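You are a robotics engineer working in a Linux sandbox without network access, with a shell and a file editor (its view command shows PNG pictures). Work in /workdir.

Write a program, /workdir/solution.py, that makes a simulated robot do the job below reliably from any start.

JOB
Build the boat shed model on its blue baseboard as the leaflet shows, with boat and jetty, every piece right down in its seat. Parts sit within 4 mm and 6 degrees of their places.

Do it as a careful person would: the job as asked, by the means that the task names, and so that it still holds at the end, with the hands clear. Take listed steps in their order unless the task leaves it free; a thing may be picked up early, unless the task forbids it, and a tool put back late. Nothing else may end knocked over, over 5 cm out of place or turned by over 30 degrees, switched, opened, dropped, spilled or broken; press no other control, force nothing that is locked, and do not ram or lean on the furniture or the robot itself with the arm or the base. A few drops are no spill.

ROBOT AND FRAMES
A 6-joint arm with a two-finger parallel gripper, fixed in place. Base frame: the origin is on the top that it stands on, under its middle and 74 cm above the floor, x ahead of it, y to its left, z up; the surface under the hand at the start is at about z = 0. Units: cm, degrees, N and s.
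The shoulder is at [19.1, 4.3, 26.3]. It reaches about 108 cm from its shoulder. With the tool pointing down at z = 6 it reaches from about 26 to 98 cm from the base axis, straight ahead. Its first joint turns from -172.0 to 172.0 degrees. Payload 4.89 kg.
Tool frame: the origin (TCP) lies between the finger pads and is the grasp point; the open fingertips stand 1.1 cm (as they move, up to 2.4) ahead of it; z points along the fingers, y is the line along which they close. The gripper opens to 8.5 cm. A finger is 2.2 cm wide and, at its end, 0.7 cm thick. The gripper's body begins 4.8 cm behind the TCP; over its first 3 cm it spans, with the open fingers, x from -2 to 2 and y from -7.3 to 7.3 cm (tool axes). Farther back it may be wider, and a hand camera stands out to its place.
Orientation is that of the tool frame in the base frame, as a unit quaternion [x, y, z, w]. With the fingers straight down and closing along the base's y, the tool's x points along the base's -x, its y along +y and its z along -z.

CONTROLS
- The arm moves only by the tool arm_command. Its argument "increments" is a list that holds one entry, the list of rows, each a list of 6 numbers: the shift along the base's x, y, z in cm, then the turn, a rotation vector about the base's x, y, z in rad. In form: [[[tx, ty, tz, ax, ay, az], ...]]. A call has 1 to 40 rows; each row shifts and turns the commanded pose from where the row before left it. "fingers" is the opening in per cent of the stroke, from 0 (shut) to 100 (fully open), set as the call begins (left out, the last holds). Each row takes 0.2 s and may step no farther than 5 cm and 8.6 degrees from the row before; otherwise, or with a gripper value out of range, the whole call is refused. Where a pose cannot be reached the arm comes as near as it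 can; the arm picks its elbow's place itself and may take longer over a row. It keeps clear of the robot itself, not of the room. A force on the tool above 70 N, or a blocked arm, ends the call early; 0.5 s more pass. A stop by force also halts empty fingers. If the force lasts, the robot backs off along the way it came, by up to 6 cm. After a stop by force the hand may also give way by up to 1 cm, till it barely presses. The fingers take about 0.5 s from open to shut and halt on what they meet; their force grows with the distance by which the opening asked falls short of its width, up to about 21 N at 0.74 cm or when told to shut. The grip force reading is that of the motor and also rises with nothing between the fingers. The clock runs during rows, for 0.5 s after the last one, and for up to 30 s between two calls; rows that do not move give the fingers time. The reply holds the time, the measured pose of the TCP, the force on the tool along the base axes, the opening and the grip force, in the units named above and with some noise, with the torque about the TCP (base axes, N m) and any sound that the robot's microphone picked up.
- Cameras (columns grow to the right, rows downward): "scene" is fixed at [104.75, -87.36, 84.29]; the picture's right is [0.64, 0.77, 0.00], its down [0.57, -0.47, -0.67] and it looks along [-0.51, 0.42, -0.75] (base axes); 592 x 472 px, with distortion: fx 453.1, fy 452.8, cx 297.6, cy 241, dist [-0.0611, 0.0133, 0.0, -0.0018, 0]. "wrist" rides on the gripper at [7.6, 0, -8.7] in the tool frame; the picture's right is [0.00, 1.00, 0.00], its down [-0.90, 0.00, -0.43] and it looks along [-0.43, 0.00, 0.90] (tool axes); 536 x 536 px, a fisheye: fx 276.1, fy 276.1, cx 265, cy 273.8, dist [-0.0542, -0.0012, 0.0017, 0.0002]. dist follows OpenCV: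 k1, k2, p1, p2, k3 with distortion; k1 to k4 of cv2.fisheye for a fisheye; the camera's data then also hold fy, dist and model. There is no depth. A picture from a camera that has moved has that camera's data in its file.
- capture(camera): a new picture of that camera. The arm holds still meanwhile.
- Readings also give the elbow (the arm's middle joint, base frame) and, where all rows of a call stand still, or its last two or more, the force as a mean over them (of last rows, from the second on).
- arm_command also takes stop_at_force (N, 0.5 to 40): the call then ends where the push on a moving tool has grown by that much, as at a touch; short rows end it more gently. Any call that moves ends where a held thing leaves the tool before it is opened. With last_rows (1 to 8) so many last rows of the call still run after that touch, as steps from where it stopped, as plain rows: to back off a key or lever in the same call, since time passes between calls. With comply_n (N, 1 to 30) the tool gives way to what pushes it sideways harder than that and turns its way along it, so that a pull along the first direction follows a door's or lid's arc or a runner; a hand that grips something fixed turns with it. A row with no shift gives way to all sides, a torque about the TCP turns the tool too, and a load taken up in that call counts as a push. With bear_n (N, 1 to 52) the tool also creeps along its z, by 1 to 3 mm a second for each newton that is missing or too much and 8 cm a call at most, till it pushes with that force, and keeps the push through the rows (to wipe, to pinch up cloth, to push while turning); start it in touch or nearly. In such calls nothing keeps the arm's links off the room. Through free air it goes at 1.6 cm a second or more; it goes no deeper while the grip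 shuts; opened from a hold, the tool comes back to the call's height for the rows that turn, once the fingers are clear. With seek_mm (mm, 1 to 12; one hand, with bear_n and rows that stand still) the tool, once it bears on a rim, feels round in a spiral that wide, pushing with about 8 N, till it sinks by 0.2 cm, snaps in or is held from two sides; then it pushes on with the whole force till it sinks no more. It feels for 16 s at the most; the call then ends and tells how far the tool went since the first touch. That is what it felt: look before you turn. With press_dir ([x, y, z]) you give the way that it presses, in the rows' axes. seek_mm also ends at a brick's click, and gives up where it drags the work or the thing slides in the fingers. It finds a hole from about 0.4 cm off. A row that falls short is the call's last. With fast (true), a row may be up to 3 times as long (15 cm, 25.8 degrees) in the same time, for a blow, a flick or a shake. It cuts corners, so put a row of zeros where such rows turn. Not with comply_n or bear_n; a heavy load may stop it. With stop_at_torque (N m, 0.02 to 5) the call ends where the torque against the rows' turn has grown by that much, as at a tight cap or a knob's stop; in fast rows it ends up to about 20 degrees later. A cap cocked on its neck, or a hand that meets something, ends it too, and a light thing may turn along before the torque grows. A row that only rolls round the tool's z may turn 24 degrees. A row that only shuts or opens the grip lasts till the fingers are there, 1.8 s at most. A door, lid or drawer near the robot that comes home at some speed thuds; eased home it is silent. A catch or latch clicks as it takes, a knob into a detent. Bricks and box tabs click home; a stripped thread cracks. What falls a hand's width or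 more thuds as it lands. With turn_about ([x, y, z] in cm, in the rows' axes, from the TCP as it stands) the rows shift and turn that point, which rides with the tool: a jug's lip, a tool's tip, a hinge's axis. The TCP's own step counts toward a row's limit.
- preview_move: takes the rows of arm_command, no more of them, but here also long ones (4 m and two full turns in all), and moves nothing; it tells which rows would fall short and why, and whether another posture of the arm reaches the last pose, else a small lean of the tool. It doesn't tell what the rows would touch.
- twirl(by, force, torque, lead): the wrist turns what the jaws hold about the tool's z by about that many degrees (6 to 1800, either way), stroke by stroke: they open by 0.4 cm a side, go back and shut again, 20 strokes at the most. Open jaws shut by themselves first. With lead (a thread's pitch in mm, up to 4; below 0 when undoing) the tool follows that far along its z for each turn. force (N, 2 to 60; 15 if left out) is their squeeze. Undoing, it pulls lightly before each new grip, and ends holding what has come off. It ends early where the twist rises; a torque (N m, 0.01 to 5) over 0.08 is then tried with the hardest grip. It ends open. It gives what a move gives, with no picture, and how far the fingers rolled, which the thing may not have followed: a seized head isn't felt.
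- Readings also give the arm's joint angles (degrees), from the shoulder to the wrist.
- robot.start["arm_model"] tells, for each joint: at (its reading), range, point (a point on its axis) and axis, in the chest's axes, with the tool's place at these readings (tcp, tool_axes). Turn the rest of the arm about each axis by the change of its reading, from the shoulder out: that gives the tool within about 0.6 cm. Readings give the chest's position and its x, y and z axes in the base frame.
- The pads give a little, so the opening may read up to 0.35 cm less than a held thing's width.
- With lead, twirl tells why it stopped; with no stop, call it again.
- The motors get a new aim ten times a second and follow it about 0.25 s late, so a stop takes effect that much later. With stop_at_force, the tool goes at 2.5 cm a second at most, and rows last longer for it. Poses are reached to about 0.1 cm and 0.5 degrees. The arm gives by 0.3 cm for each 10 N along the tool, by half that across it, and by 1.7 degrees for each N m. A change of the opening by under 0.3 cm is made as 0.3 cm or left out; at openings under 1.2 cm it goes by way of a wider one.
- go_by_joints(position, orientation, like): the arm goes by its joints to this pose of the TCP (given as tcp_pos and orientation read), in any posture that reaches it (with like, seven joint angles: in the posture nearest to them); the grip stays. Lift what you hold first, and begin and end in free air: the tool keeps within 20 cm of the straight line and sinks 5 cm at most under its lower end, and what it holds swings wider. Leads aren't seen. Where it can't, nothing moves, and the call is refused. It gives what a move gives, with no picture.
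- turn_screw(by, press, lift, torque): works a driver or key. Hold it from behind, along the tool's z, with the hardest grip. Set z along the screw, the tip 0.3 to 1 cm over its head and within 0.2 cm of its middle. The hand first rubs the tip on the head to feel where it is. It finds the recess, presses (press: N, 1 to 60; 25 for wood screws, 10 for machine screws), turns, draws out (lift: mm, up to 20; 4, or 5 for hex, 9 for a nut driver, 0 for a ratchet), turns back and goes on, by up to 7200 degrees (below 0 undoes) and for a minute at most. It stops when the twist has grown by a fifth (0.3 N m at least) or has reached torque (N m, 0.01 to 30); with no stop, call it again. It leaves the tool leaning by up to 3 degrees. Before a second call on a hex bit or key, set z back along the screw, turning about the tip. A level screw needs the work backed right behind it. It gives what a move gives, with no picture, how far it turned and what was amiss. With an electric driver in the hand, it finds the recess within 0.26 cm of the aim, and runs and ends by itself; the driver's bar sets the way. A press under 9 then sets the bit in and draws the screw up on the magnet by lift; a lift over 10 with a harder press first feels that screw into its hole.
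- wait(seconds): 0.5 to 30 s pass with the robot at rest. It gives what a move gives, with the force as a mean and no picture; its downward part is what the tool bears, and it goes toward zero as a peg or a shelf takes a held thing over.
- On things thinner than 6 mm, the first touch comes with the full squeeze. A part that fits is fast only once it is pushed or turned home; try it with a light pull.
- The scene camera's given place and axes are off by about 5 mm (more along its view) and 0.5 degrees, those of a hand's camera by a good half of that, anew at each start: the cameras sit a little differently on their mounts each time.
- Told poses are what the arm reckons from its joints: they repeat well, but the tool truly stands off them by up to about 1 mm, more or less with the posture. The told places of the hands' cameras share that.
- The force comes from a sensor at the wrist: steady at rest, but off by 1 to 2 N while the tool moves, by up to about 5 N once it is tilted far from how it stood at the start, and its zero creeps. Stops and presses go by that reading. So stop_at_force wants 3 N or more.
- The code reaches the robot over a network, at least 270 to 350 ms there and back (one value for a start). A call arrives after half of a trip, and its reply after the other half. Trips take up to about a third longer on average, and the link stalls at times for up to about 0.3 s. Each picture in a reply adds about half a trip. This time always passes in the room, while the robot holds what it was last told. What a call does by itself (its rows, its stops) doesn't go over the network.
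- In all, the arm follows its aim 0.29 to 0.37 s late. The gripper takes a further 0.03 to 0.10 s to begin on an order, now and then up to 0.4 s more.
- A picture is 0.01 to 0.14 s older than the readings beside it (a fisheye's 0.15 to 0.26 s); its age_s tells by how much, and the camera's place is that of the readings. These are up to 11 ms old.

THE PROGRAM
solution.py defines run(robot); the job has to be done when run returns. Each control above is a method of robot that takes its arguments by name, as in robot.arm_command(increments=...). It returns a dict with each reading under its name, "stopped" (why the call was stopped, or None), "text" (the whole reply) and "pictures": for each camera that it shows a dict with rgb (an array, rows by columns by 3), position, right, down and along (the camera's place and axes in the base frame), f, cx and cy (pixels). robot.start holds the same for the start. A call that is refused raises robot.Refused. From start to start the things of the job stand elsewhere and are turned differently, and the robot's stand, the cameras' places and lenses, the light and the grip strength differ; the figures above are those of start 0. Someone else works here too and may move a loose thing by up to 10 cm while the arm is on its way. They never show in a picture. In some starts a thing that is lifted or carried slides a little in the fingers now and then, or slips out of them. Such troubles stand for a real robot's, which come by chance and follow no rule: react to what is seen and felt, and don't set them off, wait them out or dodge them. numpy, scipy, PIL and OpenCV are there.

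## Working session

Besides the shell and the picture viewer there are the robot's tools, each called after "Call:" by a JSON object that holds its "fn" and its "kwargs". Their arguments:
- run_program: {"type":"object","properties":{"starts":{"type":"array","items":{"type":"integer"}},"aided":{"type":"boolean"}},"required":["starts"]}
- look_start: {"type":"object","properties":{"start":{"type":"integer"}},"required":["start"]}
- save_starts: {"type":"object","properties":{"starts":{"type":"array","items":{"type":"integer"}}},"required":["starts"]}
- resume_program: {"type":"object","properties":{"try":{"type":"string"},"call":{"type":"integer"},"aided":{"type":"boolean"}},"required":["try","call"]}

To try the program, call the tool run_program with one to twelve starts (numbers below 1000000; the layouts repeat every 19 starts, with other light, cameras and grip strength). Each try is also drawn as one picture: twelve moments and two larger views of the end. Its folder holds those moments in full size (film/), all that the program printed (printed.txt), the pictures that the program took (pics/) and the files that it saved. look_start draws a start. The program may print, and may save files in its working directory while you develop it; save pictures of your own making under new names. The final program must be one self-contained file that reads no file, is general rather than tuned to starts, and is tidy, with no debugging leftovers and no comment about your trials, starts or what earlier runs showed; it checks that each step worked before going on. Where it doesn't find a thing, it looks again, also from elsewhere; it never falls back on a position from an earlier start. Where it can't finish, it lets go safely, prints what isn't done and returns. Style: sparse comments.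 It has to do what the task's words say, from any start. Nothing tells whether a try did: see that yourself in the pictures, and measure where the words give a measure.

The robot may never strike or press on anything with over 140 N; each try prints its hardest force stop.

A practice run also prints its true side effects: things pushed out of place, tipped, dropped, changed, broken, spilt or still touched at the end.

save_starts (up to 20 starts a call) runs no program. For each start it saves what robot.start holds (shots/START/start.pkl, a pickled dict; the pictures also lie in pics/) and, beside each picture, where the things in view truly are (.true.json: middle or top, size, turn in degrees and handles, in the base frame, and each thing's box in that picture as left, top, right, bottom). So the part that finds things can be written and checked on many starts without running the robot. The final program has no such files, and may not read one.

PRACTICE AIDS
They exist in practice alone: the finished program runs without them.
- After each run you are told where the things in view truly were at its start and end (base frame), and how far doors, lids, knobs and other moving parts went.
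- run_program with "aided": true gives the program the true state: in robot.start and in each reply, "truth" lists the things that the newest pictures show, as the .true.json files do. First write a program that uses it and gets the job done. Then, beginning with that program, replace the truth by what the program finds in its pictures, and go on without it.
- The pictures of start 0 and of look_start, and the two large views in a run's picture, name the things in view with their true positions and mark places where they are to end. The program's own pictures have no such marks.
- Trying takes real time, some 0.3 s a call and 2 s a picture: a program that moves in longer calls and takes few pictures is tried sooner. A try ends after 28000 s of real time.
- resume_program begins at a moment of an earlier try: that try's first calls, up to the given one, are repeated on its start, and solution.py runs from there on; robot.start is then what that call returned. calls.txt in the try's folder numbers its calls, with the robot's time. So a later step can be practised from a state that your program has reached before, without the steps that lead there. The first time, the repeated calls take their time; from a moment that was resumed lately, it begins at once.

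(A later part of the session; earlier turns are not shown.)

```bash
cd /workdir; cat src/d_arm.py src/e_kit.py
```

```text
# ---------------------------------------------------------------- the arm

def upright(pos, yaw):
    """Tool pose with the fingers straight down and the camera's side toward the given heading."""
    return frame(spin(EZ * np.radians(yaw)) @ np.diag([1.0, -1.0, -1.0]), pos)


def leaning(pos, toward, lean, yaw):
    """The same, with the fingertips swung toward a level direction."""
    return frame(spin(np.cross(toward, EZ) * np.radians(lean)) @ upright(pos, yaw)[:3, :3], pos)


def backed(tool, by):
    return tool @ at(z=-by)


def too_flat(tool):
    return tool[2, 2] > -0.52


class Arm:
    FOLDED = 162.0

    def __init__(self, robot):
        self.robot = robot
        self.mount = np.eye(4)
        model = robot.start["arm_model"]
        pts, side = np.array(model["point"]), np.array(model["axis"][1])
        flat = pts - np.outer(pts @ side, side)
        self.shoulder = pts[0] + robot.start["chest position"]
        self.upper, self.fore = np.linalg.norm(flat[3] - flat[1]), np.linalg.norm(flat[4] - flat[3])
        self.sideways = (pts[5] - pts[0]) @ side
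        self.wrist = abs((pts[6] - pts[5]) @ np.array(model["axis"][5]))
        self.length = (np.array(model["tcp"]) - pts[5]) @ np.array(model["axis"][6])
        self.read(robot.start)
        self.aim = self.pose

    def read(self, reply):
        self.pose = frame(Rotation.from_quat(reply["orientation"]).as_matrix(), reply["tcp_pos"])
        self.gap = reply["finger_gap"]
        self.force = np.array(reply["force"], float)
        self.last = reply  #D
        return reply["stopped"]

    def outward(self, pos):
        return unit((pos - self.shoulder) * (1, 1, 0))

    def _wrist(self, pose):
        """The first joint's angle, and the places of the last two wrist joints and the forearm's end."""
        top = pose[:3, 3] - self.length * pose[:3, 2] - self.shoulder
        first = np.arctan2(top[1], top[0]) - np.arcsin(min(1.0, self.sideways / np.hypot(*top[:2])))
        side = np.array([-np.sin(first), np.cos(first), 0])
        knee = top - self.wrist * unit(np.cross(pose[:3, 2], side))
        return first, top, knee, knee - self.sideways * side

    def posture(self, pose):
        """First joint, elbow bend and last joint for a tool pose; the bend is 0 when out of reach."""
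        first, top, knee, end = self._wrist(pose)
        a, b = self.upper, self.fore
        bend = np.arccos(np.clip((end @ end - a * a - b * b) / (2 * a * b), -1, 1))
        last = np.arctan2(np.cross(knee - top, pose[:3, 0]) @ pose[:3, 2], (knee - top) @ pose[:3, 0])
        return np.degrees([first, bend, last])

    def reaches(self, pose, bend=9.0):
        _, elbow, last = self.posture(pose)
        return bend < elbow < self.FOLDED and abs(last) < 172

    def drawn_in(self, pose, bend=9.0):
        out = self.outward(pose[:3, 3])
        for _ in range(300):
            elbow = self.posture(pose)[1]
            if bend < elbow < self.FOLDED:
                break
            pose = shifted(pose, out * (0.2 if elbow > 90 else -0.2))
        return pose

    def links(self, pose):
        """Points along the axes of the wrist's housings and the near half of the forearm."""
        _, top, knee, end = self._wrist(pose)
        bones = ((top + 8 * pose[:3, 2], top), (top, knee - 2 * unit(top - knee)),
                 (knee, end - 2 * unit(knee - end)), (end, 0.75 * end))
        return self.shoulder + np.vstack([np.linspace(a, b, 8) for a, b in bones])

    def _split(self, pose):
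        """The tool's lean as a rotation vector, and its heading unwrapped for the last joint."""
        axis = np.cross(-EZ, pose[:3, 2])
        lean = unit(axis) * np.arctan2(np.linalg.norm(axis), -pose[2, 2])
        first, _, last = self.posture(pose)
        about = first + 180 - last
        return lean, about + wrap(heading(spin(-lean) @ pose[:3, 0]) - about)

    def path(self, here, goal, step=3.6, turn=7.0):
        (lean0, yaw0), (lean1, yaw1) = self._split(here), self._split(goal)
        swing = np.hypot(yaw1 - yaw0, np.degrees(np.linalg.norm(lean1 - lean0))) * 1.1
        n = int(max(1, np.ceil(apart(here, goal)[0] / step), np.ceil(swing / turn)))
        poses = []
        for s in np.arange(1, n + 1) / n:
            rot = spin(lean0 + s * (lean1 - lean0)) @ upright((0, 0, 0), yaw0 + s * (yaw1 - yaw0))[:3, :3]
            poses.append(self.drawn_in(frame(rot, here[:3, 3] + s * (goal[:3, 3] - here[:3, 3])), 7))
        return poses

    def allows(self, poses):
        """Whether the arm can run through the poses without meeting the robot itself."""
        poses = [self.pose] + poses[::-(len(poses) // 40 + 1)][::-1]
        rows = [np.r_[b[:3, 3] - a[:3, 3], rotvec(b @ inv(a))].tolist() for a, b in zip(poses, poses[1:])]
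        text = self.robot.preview_move(increments=[rows])["text"]
        if "every row is in reach" not in text: log('preview', text[:200])  #D
        return "every row is in reach" in text

    def follow(self, poses, rest=2, gap=None, **options):
        """Runs through the poses and keeps track of the commanded one, which the arm meets to about a millimetre."""
        if gap is not None:
            options["fingers"] = float(np.clip(gap / 8.5 * 100, 0, 100))
        poses = poses + (poses or [self.aim])[-1:] * rest
        while poses:
            start, rows = self.aim, []
            while poses and len(rows) < 40:
                row = np.r_[poses[0][:3, 3] - self.aim[:3, 3], rotvec(poses[0] @ inv(self.aim))]
                parts = int(max(np.linalg.norm(row[:3]) / 4.9, np.linalg.norm(row[3:]) / 0.147)) + 1
                row = np.r_[(row[:3] / parts).round(2), (row[3:] / parts).round(3)]
                self.aim = frame(spin(row[3:]) @ self.aim[:3, :3], self.aim[:3, 3] + row[:3])
                rows.append(row.tolist())
                poses = poses[parts == 1:]
            stopped = self.read(self.robot.arm_command(increments=[rows], **options))
            if stopped:
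                way = unit(self.aim[:3, 3] - start[:3, 3])
                self.aim = shifted(self.aim, way * (way @ (self.pose - self.aim)[:3, 3]))
            far, turn = apart(self.aim, self.pose)
            if (stopped or not poses) and (far > 0.4 or turn > 2):
                log('aim reset', far, turn)  #D
                self.aim = self.pose
                stopped = stopped or "fell short"
            if stopped:
                log('stopped', stopped, self.force)  #D
                return stopped

    def go(self, goal, step=3.6, **options):
        return self.follow(self.path(self.pose, goal, step), **options)

    def slide(self, shift, step, rest=1, **options):
        """A straight shift without any turn."""
        n = max(1, int(np.ceil(np.linalg.norm(shift) / step - 1e-6)))
        return self.follow([shifted(self.aim, shift * (k + 1) / n) for k in range(n)], rest, **options)

    def trim(self, goal, keys, within):
        """Comes to the goal anew, from different sides, until points that ride with the tool are near enough."""
        want = apply(goal, keys)
        self.go(goal, 0.5)
        for k in range(8):
            have = apply(self.pose, keys)
            miss = (want - have) * (1, 1, 0)
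            if np.linalg.norm(miss, axis=1).max() < within + 0.006 * k:
                break
            turn = wrap(heading(want[1] - want[0]) - heading(have[1] - have[0]))
            goal = shifted(about(want.mean(0), at(yaw=turn / 2)) @ goal, miss.mean(0) / 2)
            self.follow([shifted(goal, apply(at(yaw=137 * k), (0.12, 0, 0.2))), goal])

    def grip(self, gap):
        self.follow([], 3, gap)

    def look(self):
        pic = self.robot.capture(camera="wrist")["pictures"]["wrist"]
        return View(pic, self.mount, [(hand_shape(round(self.gap, 1)), self.pose)])

    def look_scene(self):
        return View(self.robot.capture(camera="scene")["pictures"]["scene"])


class Room:
    """How high things stand at each place, for keeping the hand and what it holds clear of them."""
    CELL = 0.2

    def __init__(self, arm, bodies):
        self.arm = arm
        self.origin = arm.shoulder[:2] - 120
        self.map = np.zeros((1200, 1200), np.uint8)
        self.widened = {}
        solids = [apply(pose, s) for shape, pose in bodies for s in shape.solids]
        for solid in sorted(solids, key=lambda s: s[:, 2].max()):
            outline = cv2.convexHull(np.rint((solid[:, :2] - self.origin) / self.CELL * 8).astype(np.int32))
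            cv2.fillConvexPoly(self.map, outline, int(np.clip(solid[:, 2].max() * 10 + 0.5, 0, 255)), shift=3)

    def height(self, pts, margin=0.0):
        n = int(round(margin / self.CELL))
        if n not in self.widened:
            self.widened[n] = cv2.dilate(self.map, cv2.getStructuringElement(cv2.MORPH_ELLIPSE, (2 * n + 1,) * 2))
        cells = np.rint((pts[:, :2] - self.origin) / self.CELL).astype(int).clip(0, len(self.map) - 1)
        return self.widened[n][cells[:, 1], cells[:, 0]] / 10

    def clears(self, pts, margin, above=None):
        if (pts[:, 2] - self.height(pts, margin)).min() < (margin if above is None else above):
            return False
        on_stand = STAND.depth(pts) > -margin - 0.3
        on_column = (np.linalg.norm(pts[:, :2] - self.arm.shoulder[:2], axis=1) < 12) & (pts[:, 2] > 7)
        return not (on_stand | on_column).any()

    def admits(self, tool, gap, margin, load=None, above=None):
        links = self.arm.links(tool)
        if (links[:, 2] - self.height(links, 4.0)).min() < 4.7:
            return False
        if load is not None and not self.clears(apply(tool, load), margin, above):
            return False
        return self.clears(apply(tool, hand_skin(round(gap, 1))), margin, above)

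    def routes(self, goal, gap, load=None):
        """Lists of poses that lead up, across and down to the goal, the roomiest and most direct first."""
        arm, start = self.arm, self.arm.pose
        out = arm.outward(start[:3, 3]), arm.outward(goal[:3, 3])
        sidesteps = [((0, 0, 0), (0, 0, 0))] + [
            (apply(at(yaw=turn), out[0]) * far * first, apply(at(yaw=turn), out[1]) * far * (1 - first))
            for far in (6, 12) for turn in (0, 30, -30, 180) for first in (1, 0)]
        for margin, (leave, enter) in itertools.product((1.6, 0.6), sidesteps):
            here, there = shifted(start, leave), shifted(goal, enter)
            lead, tail = arm.path(start, here, 2)[1:], arm.path(there, goal, 2)[1:]
            if not all(self.admits(p, gap, 0.4, load) for p in lead + tail[:-1]):
                continue
            for z in max(start[2, 3], goal[2, 3]) + np.arange(0, 30, 2.0):
                top, over = (arm.drawn_in(raised(p, z)) for p in (here, there))
                across = arm.path(top, over)
                if all(self.admits(p, gap, margin, load) for p in across[:-1]):
                    up, down = arm.path(here, top, 2.5), arm.path(over, there, 2.5)
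                    if all(self.admits(p, gap, 0.0, load) for p in up + down):
                        yield lead + up + across + down + tail
                        break
                    if z > 30:
                        break


class Table:
    """The bare stretches of the table top, and some spots there for setting a part down."""
    CELL = 0.5

    def __init__(self, views, area, hub):
        grid = grid_over(area, self.CELL)
        self.origin = area[0]
        self.space = ndimage.distance_transform_edt(colour_maps(views, GREEN, grid, [0])[0] > 0.25) * self.CELL
        merit = np.minimum(self.space, 9) - 0.2 * np.abs(np.linalg.norm(grid - hub[:2], axis=2) - 65)
        self.spots = []
        for _ in range(10):
            self.spots.append(grid.reshape(-1, 2)[merit.argmax()])
            merit[np.linalg.norm(grid - self.spots[-1], axis=2) < 6] = -np.inf

    def bare(self, pts):
        cells = (pts[:, 1::-1] - self.origin[::-1]) / self.CELL
        return ndimage.map_coordinates(self.space, cells.T, order=0).min() > 1.5


# ---------------------------------------------------------------- kinds of parts, their grips and the leaflet's steps
# A colour is a range of each of the three channels of View.tint.

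BLUE = (-0.08, 0.02), (0.16, 0.28), (0.0, 0.75)
PINE = (0.24, 0.33), (-0.26, -0.08), (-0.8, 0.6)
TAN = (0.32, 0.43), (-0.45, -0.14), (-1.2, 0.6)
RED = (0.6, 1.3), (-0.15, 0.12), (-2.3, -0.1)
WHITE = (0.12, 0.2), (0.0, 0.14), (0.1, 1.1)
TEAK = (0.37, 0.62), (-0.3, 0.0), (-1.2, 0.35)
WALNUT = (0.26, 0.48), (-0.25, 0.06), (-2.1, 0.1)
GREEN = (-0.04, 0.04), (-0.05, 0.06), (-0.6, 0.4)
GROUND = (-0.08, 0.06), (-0.06, 0.28), (-0.7, 0.75)
BOARD_MARKS = [(BLUE, np.array([(0, 0, 3)] + [(x, y, 3) for x in (-13.5, -7, 7, 13.5) for y in (-9.3, -5, 0, 5, 9.3)]))]


class Grip:
    """A tool pose in a part's frame. A firm grip is good for seating the part, any other only for carrying it."""

    def __init__(self, tool, span, cost, firm=False):
        self.tool, self.cost, self.firm = tool, cost, firm
        self.axis, self.centre, self.width = span


def top_grip(centre, past, width, cost, flip, pitch=0.0, roll=0.0, skew=0.0, firm=True):
    tool = at(*centre) @ turned(EX, roll) @ turned(EY, pitch) @ upright((0, 0, 0), flip + skew)
    cost += abs(pitch) / 15 + abs(roll) / 3 + abs(skew) / 2
    grip = Grip(backed(tool, tip_ahead(width) - past), (EY, centre, width), cost, firm and not (roll or skew))
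    grip.desc = (centre, flip, pitch, roll, skew)  #D
    return grip


def plain_grips(width, *places):
    return [top_grip((x, 0, z), 0, width, cost + (0.4 if x * (90 - flip) < 0 else 0), flip, pitch)
            for x, z, cost in places for flip in (0, 180) for pitch in (0, -12, 12)]


def boat_grips():
    for x, flip, pitch, roll, skew in itertools.product(
            (-0.9, -2.2, 0.3, -3.4), (0, 180), range(-40, 41, 5), (0, -6, 6, -12, 12), (0, -8, 8)):
        low = 0.5 + 1.1 * np.sin(np.radians(abs(pitch))) + 2.2 * np.sin(np.radians(abs(roll)))
        past = (1.7 - low) / np.cos(np.radians(pitch))
        yield top_grip((x, 0, 1.7), past, 3.8, abs(x + 0.9) / 3, flip, pitch, roll, skew, x > -3 and abs(pitch) <= 15)


def jetty_grips():
    for x, flip, pitch, roll, skew in itertools.product(
            (0, -1.8, 1.8, -3.6, 3.6, -5.2, 5.2), (0, 180), range(-36, 37, 6), range(-25, 26, 5), (0, -8, 8)):
        past = 1.0 + 1.4 * np.sin(np.radians(abs(roll)))
        yield top_grip((x, 0, 3.4), past, 3.2, abs(x) / 3, flip, pitch, roll, skew, abs(x) < 2 and abs(pitch) <= 15)


def spread_out(pts, most):
    chosen = [pts[np.linalg.norm(pts[:, :2], axis=1).argmin()]]
    away = np.linalg.norm(pts - chosen[0], axis=1)
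    while len(chosen) < most and away.max() > 0.8:
        chosen.append(pts[away.argmax()])
        away = np.minimum(away, np.linalg.norm(pts - chosen[-1], axis=1))
    return np.array(chosen)


class Kind:
    """A kind of part.

    levels: heights at which it is sought by colour; foot, rack: how it is stored.
    grips: ways to take it upright; spans: (axis, centre, width) of faces to take it by in any stance.
    ups: its axes that point upward in a stance, grouped by how many new grips it takes to right it from there.
    keys: points that guide it into its seat; entry: how deep it goes in.
    """

    def __init__(self, name, shape, colour, levels, grips, spans, ups, keys, entry, foot=0.0, rack=None, period=180):
        self.name, self.shape, self.colour = name, shape, colour
        shape.colour = None if shape is BOAT else colour
        self.grips, self.spans = sorted(grips, key=lambda g: g.cost), spans
        self.keys, self.entry = np.array([(-keys, 0, 0), (keys, 0, 0)], float), entry
        self.foot, self.period = foot, period
        self.turns = [at(yaw=yaw) for yaw in range(0, 360, period)]
        self.rack = rack and Shape([box(-rack[0], rack[0], -rack[1], rack[1], -foot, rack[2] - foot)], creases=False)
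        self.inside, self.core = self._filled(levels, 24), self._filled(np.arange(0.25, shape.hi[2], 0.25), 60)
        self.stances = [(rank, self._standing(up)) for rank, group in enumerate([[EZ]] + ups) for up in group]

    def _filled(self, levels, most):
        xy = grid_over((np.floor(self.shape.lo[:2]), self.shape.hi[:2]), 0.25).reshape(-1, 2)
        pts = np.c_[np.tile(xy, (len(levels), 1)), np.repeat(levels, len(xy))]
        return spread_out(pts[self.shape.depth(pts) > 0.19], most)

    def _standing(self, up):
        turn = swing(up, EZ)
        return shifted(turn, -np.r_[apply(turn, self.shape.middle)[:2], apply(turn, self.shape.corners)[:, 2].min()])

    def rank(self, up):
        return max(self.stances, key=lambda stance: stance[1][2, :3] @ up)[0]

    def lookalikes(self):
        """Turns that leave the rough outline much as it is, without those that leave the part just as it is."""
        length, found = np.eye(3)[self.shape.size.argmax()], []
        for rot, roll in itertools.product(Rotation.create_group("O").as_matrix(), (0, 30, 60)):
            turn = about(self.core.mean(0), turned(length, roll) @ frame(rot))
            if ((self.shape.depth(apply(turn, self.core)) > -0.45).mean() > 0.75
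                    and all(apart(turn @ same, other)[1] > 5 for same in self.turns for other in found)):
                found.append(turn)
        return found

    @functools.lru_cache(maxsize=8)
    def odd_grips(self, up):
        """Grips for the part with this direction upward; the cheapest let the hand set it down nearest to upright."""
        up, grips = unit(np.array(up)), []
        for span, pitch, flip in itertools.product(self.spans, (0, -15, 15, -30, 30, -45, 45), (0, 180)):
            axis, centre, width = span
            if abs(axis @ up) > 0.8:
                continue
            top = unit(up - axis * (axis @ up))
            aim = frame(np.c_[np.cross(axis, top), axis, top]) @ turned(EY, pitch) @ upright((0, 0, 0), flip)
            rank, stance = next(((r, s) for r, s in self.stances if not too_flat(s @ aim)), (9, None))
            if rank > self.rank(up):
                continue
            corner = -1.1 * np.clip(3 * top @ aim[:3, 0], -1, 1)
            hand, tip = hand_skin(min(8.5, width + 0.7)), tip_ahead(width)
            pad = grid_over(((-1.05, tip - 3.5), (1.1, tip)), 0.1).reshape(-1, 2)
            for depth in (0.9, 0.65, 0.45, 0.3, 0.15, 0.05):
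                tool = at(*(centre - top * depth)) @ aim @ at(-corner, 0, -tip)
                away = unit(stance[2, :3] - axis * (axis @ stance[2, :3]))
                tool = shifted(tool, away * max(0, 0.3 - apply(stance @ tool, hand_skin(width))[:, 2].min()))
                area = 0.01 * min((self.shape.depth(apply(tool, np.insert(pad, 1, y, 1))) > 0).sum()
                                  for y in (0.1 - width / 2, width / 2 - 0.1))
                if area > 0.1 and all(self.shape.depth(apply(backed(tool, d), hand)).max() < -0.1 for d in (0, 2)):
                    lever = np.linalg.norm(centre - self.core.mean(0))
                    grips.append(Grip(tool, span, 20 + 8 * rank + 0.6 / area + lever / 8))
                    grips[-1].desc = (axis, centre, pitch, flip, depth, round(area, 2), rank)  #D
        return sorted(grips, key=lambda g: g.cost)


def spans(axis, width, xs, zs):
    return [(axis, np.array([x, 0, z]), width) for x in xs for z in zs]


def wall_kind(name, shape):
    corners = np.array([-1, 1]) * (shape.hi[0] - 0.45)
    return Kind(name, shape, RED, (2.6, 8.0), plain_grips(0.6, (0, 6.0, 0), (-1.5, 6.0, 1), (1.5, 6.0, 1)),
                spans(EY, 0.6, (-2.8, 0, 2.8), (7.4,)) + spans(EZ, 7.2, corners, (4.8,)), [[EX, -EX], [EY, -EY]],
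                3, 1.2, 0.5, (6.5, 2.8, 1.5))


SOCKET_DEPTH = 2.0
BEAM_LEVEL = 9.5 - SOCKET_DEPTH
TRUSS_LEVEL = BEAM_LEVEL + 1.2
BAR_UPS = [[EX, -EX], [EY, -EY, -EZ]]
BAR_PLACES = (-7.5, -5, -2.5, 2.5, 5, 7.5)

jetty = Kind("jetty", JETTY, TEAK, (3.5,), jetty_grips(),
             spans(EY, 3.2, (-3, 0, 3), (3.4,)) + spans(EZ, 0.8, (-2, 0, 2), (3.4,)), BAR_UPS, 5, 2.0)
rowing_boat = Kind("boat", BOAT, WHITE, (2.0,), boat_grips(),
                   spans(EY, 3.7, (-2.2, -1, 0), (1.2,)) + spans(EZ, 2.3, (-2.2, 0), (1.15,)),
                   [[EX], [EY, -EY, -EZ]], 2.5, 0.7, period=360)
door_wall, window_wall = wall_kind("door wall", DOOR_WALL), wall_kind("window wall", WINDOW_WALL)
post = Kind("post", POST, PINE, (2.6, 4.6, 6.6, 9.1), plain_grips(1.4, (0, 7.2, 0), (0, 8.5, 1)),
            [span for axis in (EX, EY) for span in spans(axis, 1.4, (0,), (1.5, 3.2, 4.9, 6.6, 8.3))],
            [[EX, -EX, EY, -EY]], 0.7, SOCKET_DEPTH, 0.4, (2.8, 2.8, 1.8), period=90)
beam = Kind("beam", BEAM, TAN, (0.9,), plain_grips(1.8, *[(x, 0.25, abs(x) / 3) for x in (0, -2, 2, -4, 4)]),
            spans(EY, 1.8, BAR_PLACES, (0.6,)) + spans(EZ, 1.2, BAR_PLACES, (0.6,)), BAR_UPS, 10, 2.1)
roof_truss = Kind("truss", TRUSS, PINE, (0.9, 2.4, 3.9, 5.4),
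                  plain_grips(1.4, (0, 3.4, 0), (0, 4.2, 0.3), (0, 4.9, 1.2), (-2.3, 3.6, 1.5), (2.3, 3.6, 1.5)),
                  spans(EY, 1.4, (-5.5, 0, 5.5), (0.9, 2.2)) + spans(EX, 7.9, (0,), (4.05, 4.2, 4.35)), [[EY, -EY]],
                  6, 0.9, 0.4, (9.8, 3.0, 0.8))
roof_purlin = Kind("purlin", PURLIN, WALNUT, (1.5,),
                   plain_grips(1.2, *[(x, 0.35, abs(x) / 3) for x in (-2.6, 2.6, -4, 4, -5.5, 5.5, -7, 7)]),
                   spans(EY, 1.2, BAR_PLACES, (0.95,)) + spans(EZ, 1.9, BAR_PLACES, (0.95,)), BAR_UPS, 10, 1.8)
BOAT_MARKS = [(TAN, np.array([(x, y, 1.9) for x in (-3.4, 0.5) for y in (-0.8, 0, 0.8)])),
              (GROUND, np.array([(x, y, 0) for x in (-5, 0, 5) for y in (-4.5, 4.5)]))]

# Seats in the baseboard's frame, in the leaflet's order.
STEPS = ([(jetty, at(6.2, -7.4, -2.0)), (rowing_boat, at(3.43, 2.5, 0)), (door_wall, at(-10, 2.5, -1.2, 90))]
         + [(window_wall, at(x, 8.5, -1.2)) for x in (-5, 5)]
         + [(post, at(x, y, -SOCKET_DEPTH)) for x, y in SOCKETS]
         + [(beam, at(0, y, BEAM_LEVEL)) for y in (8.5, -3.5)]
         + [(roof_truss, at(x, 2.5, TRUSS_LEVEL, 90)) for x in (-10, 0, 10)]
         + [(roof_purlin, at(0, 2.5 + y, TRUSS_LEVEL + z)) for y, z in ((4.6, 2.6), (-4.6, 2.6), (0, 5.4))])
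KINDS = [roof_truss, beam, roof_purlin, door_wall, window_wall, post, jetty, rowing_boat]
```

```bash
cd /workdir; sed -n 1,330p src/f_job.py
```

```text
# ---------------------------------------------------------------- the job

class Failed(Exception):
    pass


class NotFound(Exception):
    pass


Plan = collections.namedtuple("Plan", "cost turn grip gap direct")


class Part:
    def __init__(self, kind, pose):
        self.kind, self.pose = kind, pose
        self.step, self.seat = None, None

    @property
    def middle(self):
        return apply(self.pose, self.kind.shape.middle)

    @property
    def footing(self):
        """A level frame at its middle, x along its longest level extent."""
        axes = self.pose[:2, :3] * self.kind.shape.size
        return at(*self.middle, heading(axes[:, np.linalg.norm(axes, axis=0).argmax()]))


def level(pose, z):
    return at(*pose[:2, 3], z, yaw_of(pose))


class Builder:
    def __init__(self, robot):
        self.arm = Arm(robot)
        self.board, self.table = None, None
        self.parts, self.racks, self.missing = [], [], []
        self.held, self.hold, self.gripped, self.width = None, None, None, 0.0
        self.board_in_doubt, self.model_in_doubt = False, False
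        self.setbacks, self.rng = 0, np.random.default_rng(0)

    # -------- what is where

    def bodies(self, without=None):
        for part in self.seated():
            part.pose = self.board @ part.seat
        if self.held:
            self.held.pose = self.arm.pose @ self.hold
        return [(p.kind.shape, p.pose) for p in self.parts if p is not without]

    def fixtures(self):
        return self.racks + ([] if self.board is None else [(BOARD, self.board)])

    def surroundings(self, part=None):
        return self.bodies(part) + self.fixtures() + [(STAND, np.eye(4))]

    def room(self, without=None):
        return Room(self.arm, self.bodies(without or self.held) + self.fixtures())

    def seated(self):
        return [p for p in self.parts if p.seat is not None]

    def loose(self, kind):
        return [p for p in self.parts if p.kind is kind and p.seat is None]

    def wanted(self, kind):
        return sum(k is kind for k, _ in STEPS) - sum(p.kind is kind for p in self.parts)

    def steps_left(self):
        return [k for k in range(len(STEPS)) if not any(p.step == k for p in self.seated())]

    def built_height(self):
        return 3 + max([0.7] + [p.seat[2, 3] + p.kind.shape.hi[2] for p in self.seated()])

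    def lose(self, part, why):
        self.bodies()
        self.parts.remove(part)
        self.missing.append(part)
        if part is self.held:
            self.held = None
        raise Failed(f"the {part.kind.name} {why}")

    # -------- getting about

    def check_grip(self):
        if self.held and self.arm.gap < self.width / 2:
            self.model_in_doubt = True
            self.lose(self.held, "slipped out of the fingers")

    def checked(self, stopped):
        self.check_grip()
        if stopped:
            raise Failed("the hand was held up on its way")

    def travel(self, *goals, gap=None):
        """Goes to the first of the goals to which there is a clear way, and tells its number."""
        arm, room = self.arm, self.room()
        load = apply(self.hold, self.held.kind.shape.skin) if self.held else None
        for k, goal in enumerate(goals):
            for poses in itertools.islice(room.routes(goal, max(arm.gap, gap or 0), load), 5):
                if arm.allows(poses):
                    self.checked(arm.follow(poses, gap=gap))
                    return k
        raise Failed("there is no clear way for the hand")

    def vantage(self, pos, height, turn):
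        """A pose over a place with the camera's side turned away from the robot's by turn; it leans to reach far."""
        out = self.arm.outward(pos)
        for lean in range(0, 31, 5):
            pose = leaning((pos[0], pos[1], height), out, lean, heading(out) + 180 + turn)
            if self.arm.posture(pose)[1] > 20:
                break
        return self.arm.drawn_in(pose, 20)

    def look_from(self, pos, height, turn):
        out = self.arm.outward(pos)
        self.travel(*[self.vantage(pos + out * far, height + far / 2, turn) for far in (0, 6, 12)],
                    gap=None if self.held else 8.5)
        return self.arm.look()

    def look_around(self, pos, height):
        """Views of a place from four sides."""
        out = self.arm.outward(pos)
        return [self.look_from(pos - apply(at(yaw=turn), out) * 7, height, turn) for turn in (135, 45, -45, -135)]

    def rise(self):
        """Straight up, till the hand and what it holds are above the model."""
        arm = self.arm
        lowest = arm.pose[2, 3] - 2.5
        if self.held:
            lowest = apply(arm.pose @ self.hold, self.held.kind.shape.corners)[:, 2].min()
        if lowest < self.built_height() + 1.5:
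            arm.go(shifted(arm.pose, EZ * (self.built_height() + 2 - lowest)), 1.0)

    # -------- finding the baseboard

    def board_in(self, view, area):
        """The baseboard's pose, with whatever is built on it, as one view shows it."""
        fits = []
        for _, x, y, yaw in spot([view], BOARD_MARKS, area, 1, step=0.5):
            for turn, dx, dy in itertools.product((0, 180), (0, -2, 2), (0, -2, 2)):
                guess = at(x, y, 3, yaw + turn) @ at(dx, dy)
                others = [(p.kind.shape, p.pose if p.seat is None else guess @ p.seat) for p in self.parts]
                if self.board is None or abs(wrap(yaw_of(guess) - yaw_of(self.board))) < 90:
                    fits.append(Fit([view], BOARD, guess, (2, 2, 0.5, 0.6, 0.6, 4), others, (1.6, 1.6, 0.3, 0, 0, 5)))
        best = max(fits, key=lambda f: f.score, default=None)
        if best: log('  board_in', best.pose, best.score, best.count)  #D
        if best and best.score > 0.7 and best.count > 200:
            return level(best.pose, 3)

    def find_board(self):
        arm = self.arm
        first = heading(arm.outward(arm.pose[:3, 3]))
        for turn in (0, 35, 70, -35):
            seen = spot([arm.look_scene()], BOARD_MARKS, around(arm.shoulder, 105), 1, step=0.5)
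            places = [np.array([x, y, 0]) for merit, x, y, _ in seen if merit > 0.45]
            for place in places + [arm.shoulder + apply(at(yaw=first + turn), (55, 0, 0))]:
                board = self.board_in(self.look_from(place, 36, 0), around(arm.pose[:3, 3], 40))
                if board is not None:
                    return board
        raise Failed("the baseboard was not found")

    def regain_board(self):
        for turn in (0, 90, -90, 150):
            view = self.look_from(self.board[:3, 3], 34, turn)
            board = self.board if self.check_board(view) else self.board_in(view, around(self.board[:3, 3], 16))
            if board is not None:
                self.board, self.board_in_doubt = board, False
                return
        raise Failed("the baseboard was not found again")

    def check_board(self, view):
        fit = Fit([view], BOARD, level(self.board, 3), (1, 1, 0.1, 0.15, 0.15, 2), self.bodies(), (0.8, 0.8, 0, 0, 0, 2))
        log('  board', inv(self.board) @ fit.pose, fit.score, fit.count, fit.support[[0, 1, 5]])  #D
        if fit.score > 0.55 and fit.support[:2].min() > 0.38:
            self.board = fit.pose
            return True

    def calibrate(self):
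        arm = self.arm
        for _ in range(4):
            self.board, views = self.find_board(), []
            for turn, pitch in ((-125, 0), (-45, 22), (40, -12), (125, 10)):
                self.travel(self.vantage(self.board[:3, 3], 18, turn) @ turned(EY, pitch))
                views.append(arm.look())
            fits = [Fit([v], BOARD, self.board, (1, 1, 0.5, 0.6, 0.6, 2), span=(0.8, 0.8, 0.5, 0, 0, 1.5))
                    for v in views]
            log('calib fits', np.array([f.score for f in fits]))  #D
            if min(f.score for f in fits) > 0.6:
                self.board, rms = calibrate(views, BOARD, self.board, arm.mount)
                log('calib', self.board, rms, offset(np.eye(4), arm.mount))  #D
                if rms < 0.35:
                    return
                arm.mount[:] = np.eye(4)
        raise Failed("the hand's camera could not be aligned on the baseboard")

    # -------- finding parts

    def credit(self, views, kind, fit, others):
        """How far the edges and the colour bear out a fit; above 1 it is trusted."""
        seen, right = np.sum([v.share(kind.colour, apply(fit.pose, kind.inside), others) for v in views], 0)
        tint = right / max(seen, 3)
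        credit = min(fit.score / 0.6, fit.support[:2].min() / 0.42, tint / 0.45, fit.count / 40)
        if credit > 0.75: log('  cand', kind.name, fit.pose, fit.score, fit.count, fit.support[:2], tint, credit)  #D
        return credit

    def taken(self, kind, pose):
        pts = apply(pose, kind.inside)
        return any((shape.depth(apply(inv(where), pts)) > -0.15).mean() > 0.25
                   for shape, where in self.bodies() + [(BOARD, self.board)])

    def upright_fits(self, views, kind, area):
        """Fits at the places where the colour suggests a part that stands as it was stored."""
        marks = [(kind.colour, kind.inside + EZ * kind.foot)] + (BOAT_MARKS if kind is rowing_boat else [])
        turns, swing = ((0, 30, 60), 15) if kind is post else ((0,), 5)
        others, fits = self.surroundings(), []
        for _, x, y, yaw in spot(views, marks, area, len(self.loose(kind)) + self.wanted(kind) + 4, max(180, kind.period)):
            poses = [at(x, y, kind.foot, yaw + turn) for turn in turns]
            fits += [Fit(views, kind.shape, pose, (1, 1, 0.08, 0.2, 0.2, 10), others, (0.8, 0.8, 0, 0, 0, swing))
                     for pose in poses if not self.taken(kind, pose)]
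        return fits

    def slanted_fits(self, views, kind, area, step):
        """Fits for a part that may lie in any way."""
        shape, others = kind.shape, self.surroundings()
        levers = np.linalg.norm(np.cross((shape.corners - shape.middle)[:, None], np.eye(3)), axis=2).max(0)
        span = np.r_[0.6, 0.6, 0.6, np.minimum(18, np.degrees(0.7 / levers))]

        def fitted(pose, span):
            return Fit(views, shape, pose, span * 2, others, span, pose @ at(*shape.middle))

        poses = tumble([v.without(self.bodies()) for v in views], kind.colour, kind.core,
                       [stance[:3, :3] for _, stance in kind.stances], area, self.built_height() + 10, 5, step)
        poses = [pose @ turn for pose in poses for turn in kind.lookalikes]
        fits = sorted((fitted(p, span) for p in poses if not self.taken(kind, p)), key=lambda f: -f.score)
        fits = [fitted(f.pose, span / 2) for f in fits[:6]]
        for fit in fits:
            if kind is beam and fit.pose[2, 2] < 0:
                fit.pose = fit.pose @ about(shape.middle, turned(EX, 180))
        return [f for f in fits if apply(f.pose, shape.corners)[:, 2].min() > -0.4]

    def adopt(self, views, kind, fits):
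        """Adds the parts that the best fits show, as far as any of the kind are wanted. Gives the new ones."""
        known = len(self.parts)
        for fit in sorted(fits, key=lambda f: -f.score):
            if (self.wanted(kind) and fit.count > 150 and not self.taken(kind, fit.pose)
                    and self.credit(views, kind, fit, self.surroundings()) > 1):
                self.parts.append(Part(kind, fit.pose))
                log('found', kind.name, fit.pose, fit.score)  #D
        return self.parts[known:]

    def survey(self):
        """Looks over the table till every part is known."""
        arm, area = self.arm, around(self.board[:3, 3], 62)
        bearing = heading(arm.outward(self.board[:3, 3]))
        rounds = (((34, 22, 90), (36, -6, -50), (58, 18, 80), (78, 14, 60), (96, 14, 140), (96, -4, -140), (78, -6, -70)),
                  ((88, 4, -110), (70, 4, 0), (46, 6, 130), (40, 28, 20), (58, 24, -60), (96, -12, 140), (96, 20, -140)),
                  ((50, -25, -90), (75, -22, -120), (100, -18, 150), (100, 25, -150), (70, 30, 120)))
        for stations in rounds:
            views = [self.look_from(arm.shoulder + apply(at(yaw=bearing + aside), (radius, 0, 0)), 28, turn)
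                     for radius, aside, turn in stations]
            self.table = self.table or Table(views, area, arm.shoulder)
            for kind in KINDS:
                while self.wanted(kind):
                    fits = self.upright_fits(views, kind, area)
                    if any(p.kind is kind for p in self.missing):
                        fits += self.slanted_fits(views, kind, area, 0.5)
                    found = self.adopt(views, kind, fits)
                    self.racks += [(kind.rack, p.pose) for p in found if kind.rack and not self.missing]
                    if not found:
                        break
            if not any(map(self.wanted, KINDS)):
                return

    def regain(self, part):
        """Looks for a part round the place where it was last, then everywhere."""
        kind, area = part.kind, around(part.middle, 22)
        for height in (24, 30):
            if self.wanted(kind):
                views = self.look_around(part.middle, height)
                self.adopt(views, kind, self.upright_fits(views, kind, area) + self.slanted_fits(views, kind, area, 0.3))
        if self.wanted(kind):
            self.survey()
        self.missing.remove(part)

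    def refit(self, part, view):
        kind, others = part.kind, self.surroundings(part)
        lean = 0.15 if tilt_of(part.pose) < 1.5 else 0.5
        fit = Fit([view], kind.shape, part.pose, (1, 1, 0.05, lean, lean, 6), others, (1, 1, 0, 0, 0, 5), part.footing)
        log('refit', kind.name, inv(part.pose) @ fit.pose, fit.score, fit.count, fit.support)  #D
        if self.credit([view], kind, fit, others) < 0.88:
            self.lose(part, "is not where it was")
        part.pose = fit.pose

    # -------- picking

    def opening(self, room, tool, width):
        """The widest opening with which the hand can come down to this grip, or None."""
        way = tool, backed(tool, 2), backed(tool, 4)
        if not too_flat(tool) and room.admits(tool, width, 0.2) and all(map(self.arm.reaches, way)):
            gaps = (min(8.5, width + extra) for extra in (2.2, 1.3, 0.7))
            return next((gap for gap in gaps if all(room.admits(p, gap, 0.2) for p in way)), None)

    def targets(self, room, kind, hold, width, seat):
        """The seat's equivalent turns that the hand can serve, each with how far above the seat it has to let go."""
        for turn in kind.turns:
            tool = self.board @ seat @ turn @ inv(hold)
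            if self.arm.reaches(tool, 20):
                for short in np.arange(0, 1.05 if kind is post else 0.05, 0.1):
                    if room.admits(shifted(tool, EZ * short), width + 0.6, 0.2, above=0.1):
                        yield seat @ turn, short
                        break

    def ranked(self, part, seat, grips, turns):
        """The grips that the hand can reach, best first. After setbacks the order is shuffled somewhat."""
        room, found = self.room(part), []
        for grip in grips + [None]:
            found.sort(key=lambda plan: plan.cost)
            while found and (grip is None or found[0].cost < grip.cost):
                yield found.pop(0)
            for turn in turns if grip else ():
                tool = part.pose @ turn @ grip.tool
                gap = self.opening(room, tool, grip.width)
                if gap:
                    direct = grip.firm and any(self.targets(room, part.kind, inv(grip.tool), grip.width, seat))
                    cost = grip.cost + abs(self.arm.posture(tool)[2]) / 900 + 0.3 * (gap < grip.width + 1)
                    cost += 3 * (not direct) + self.rng.uniform(0, 0.4) * max(0, self.setbacks - 1)
```

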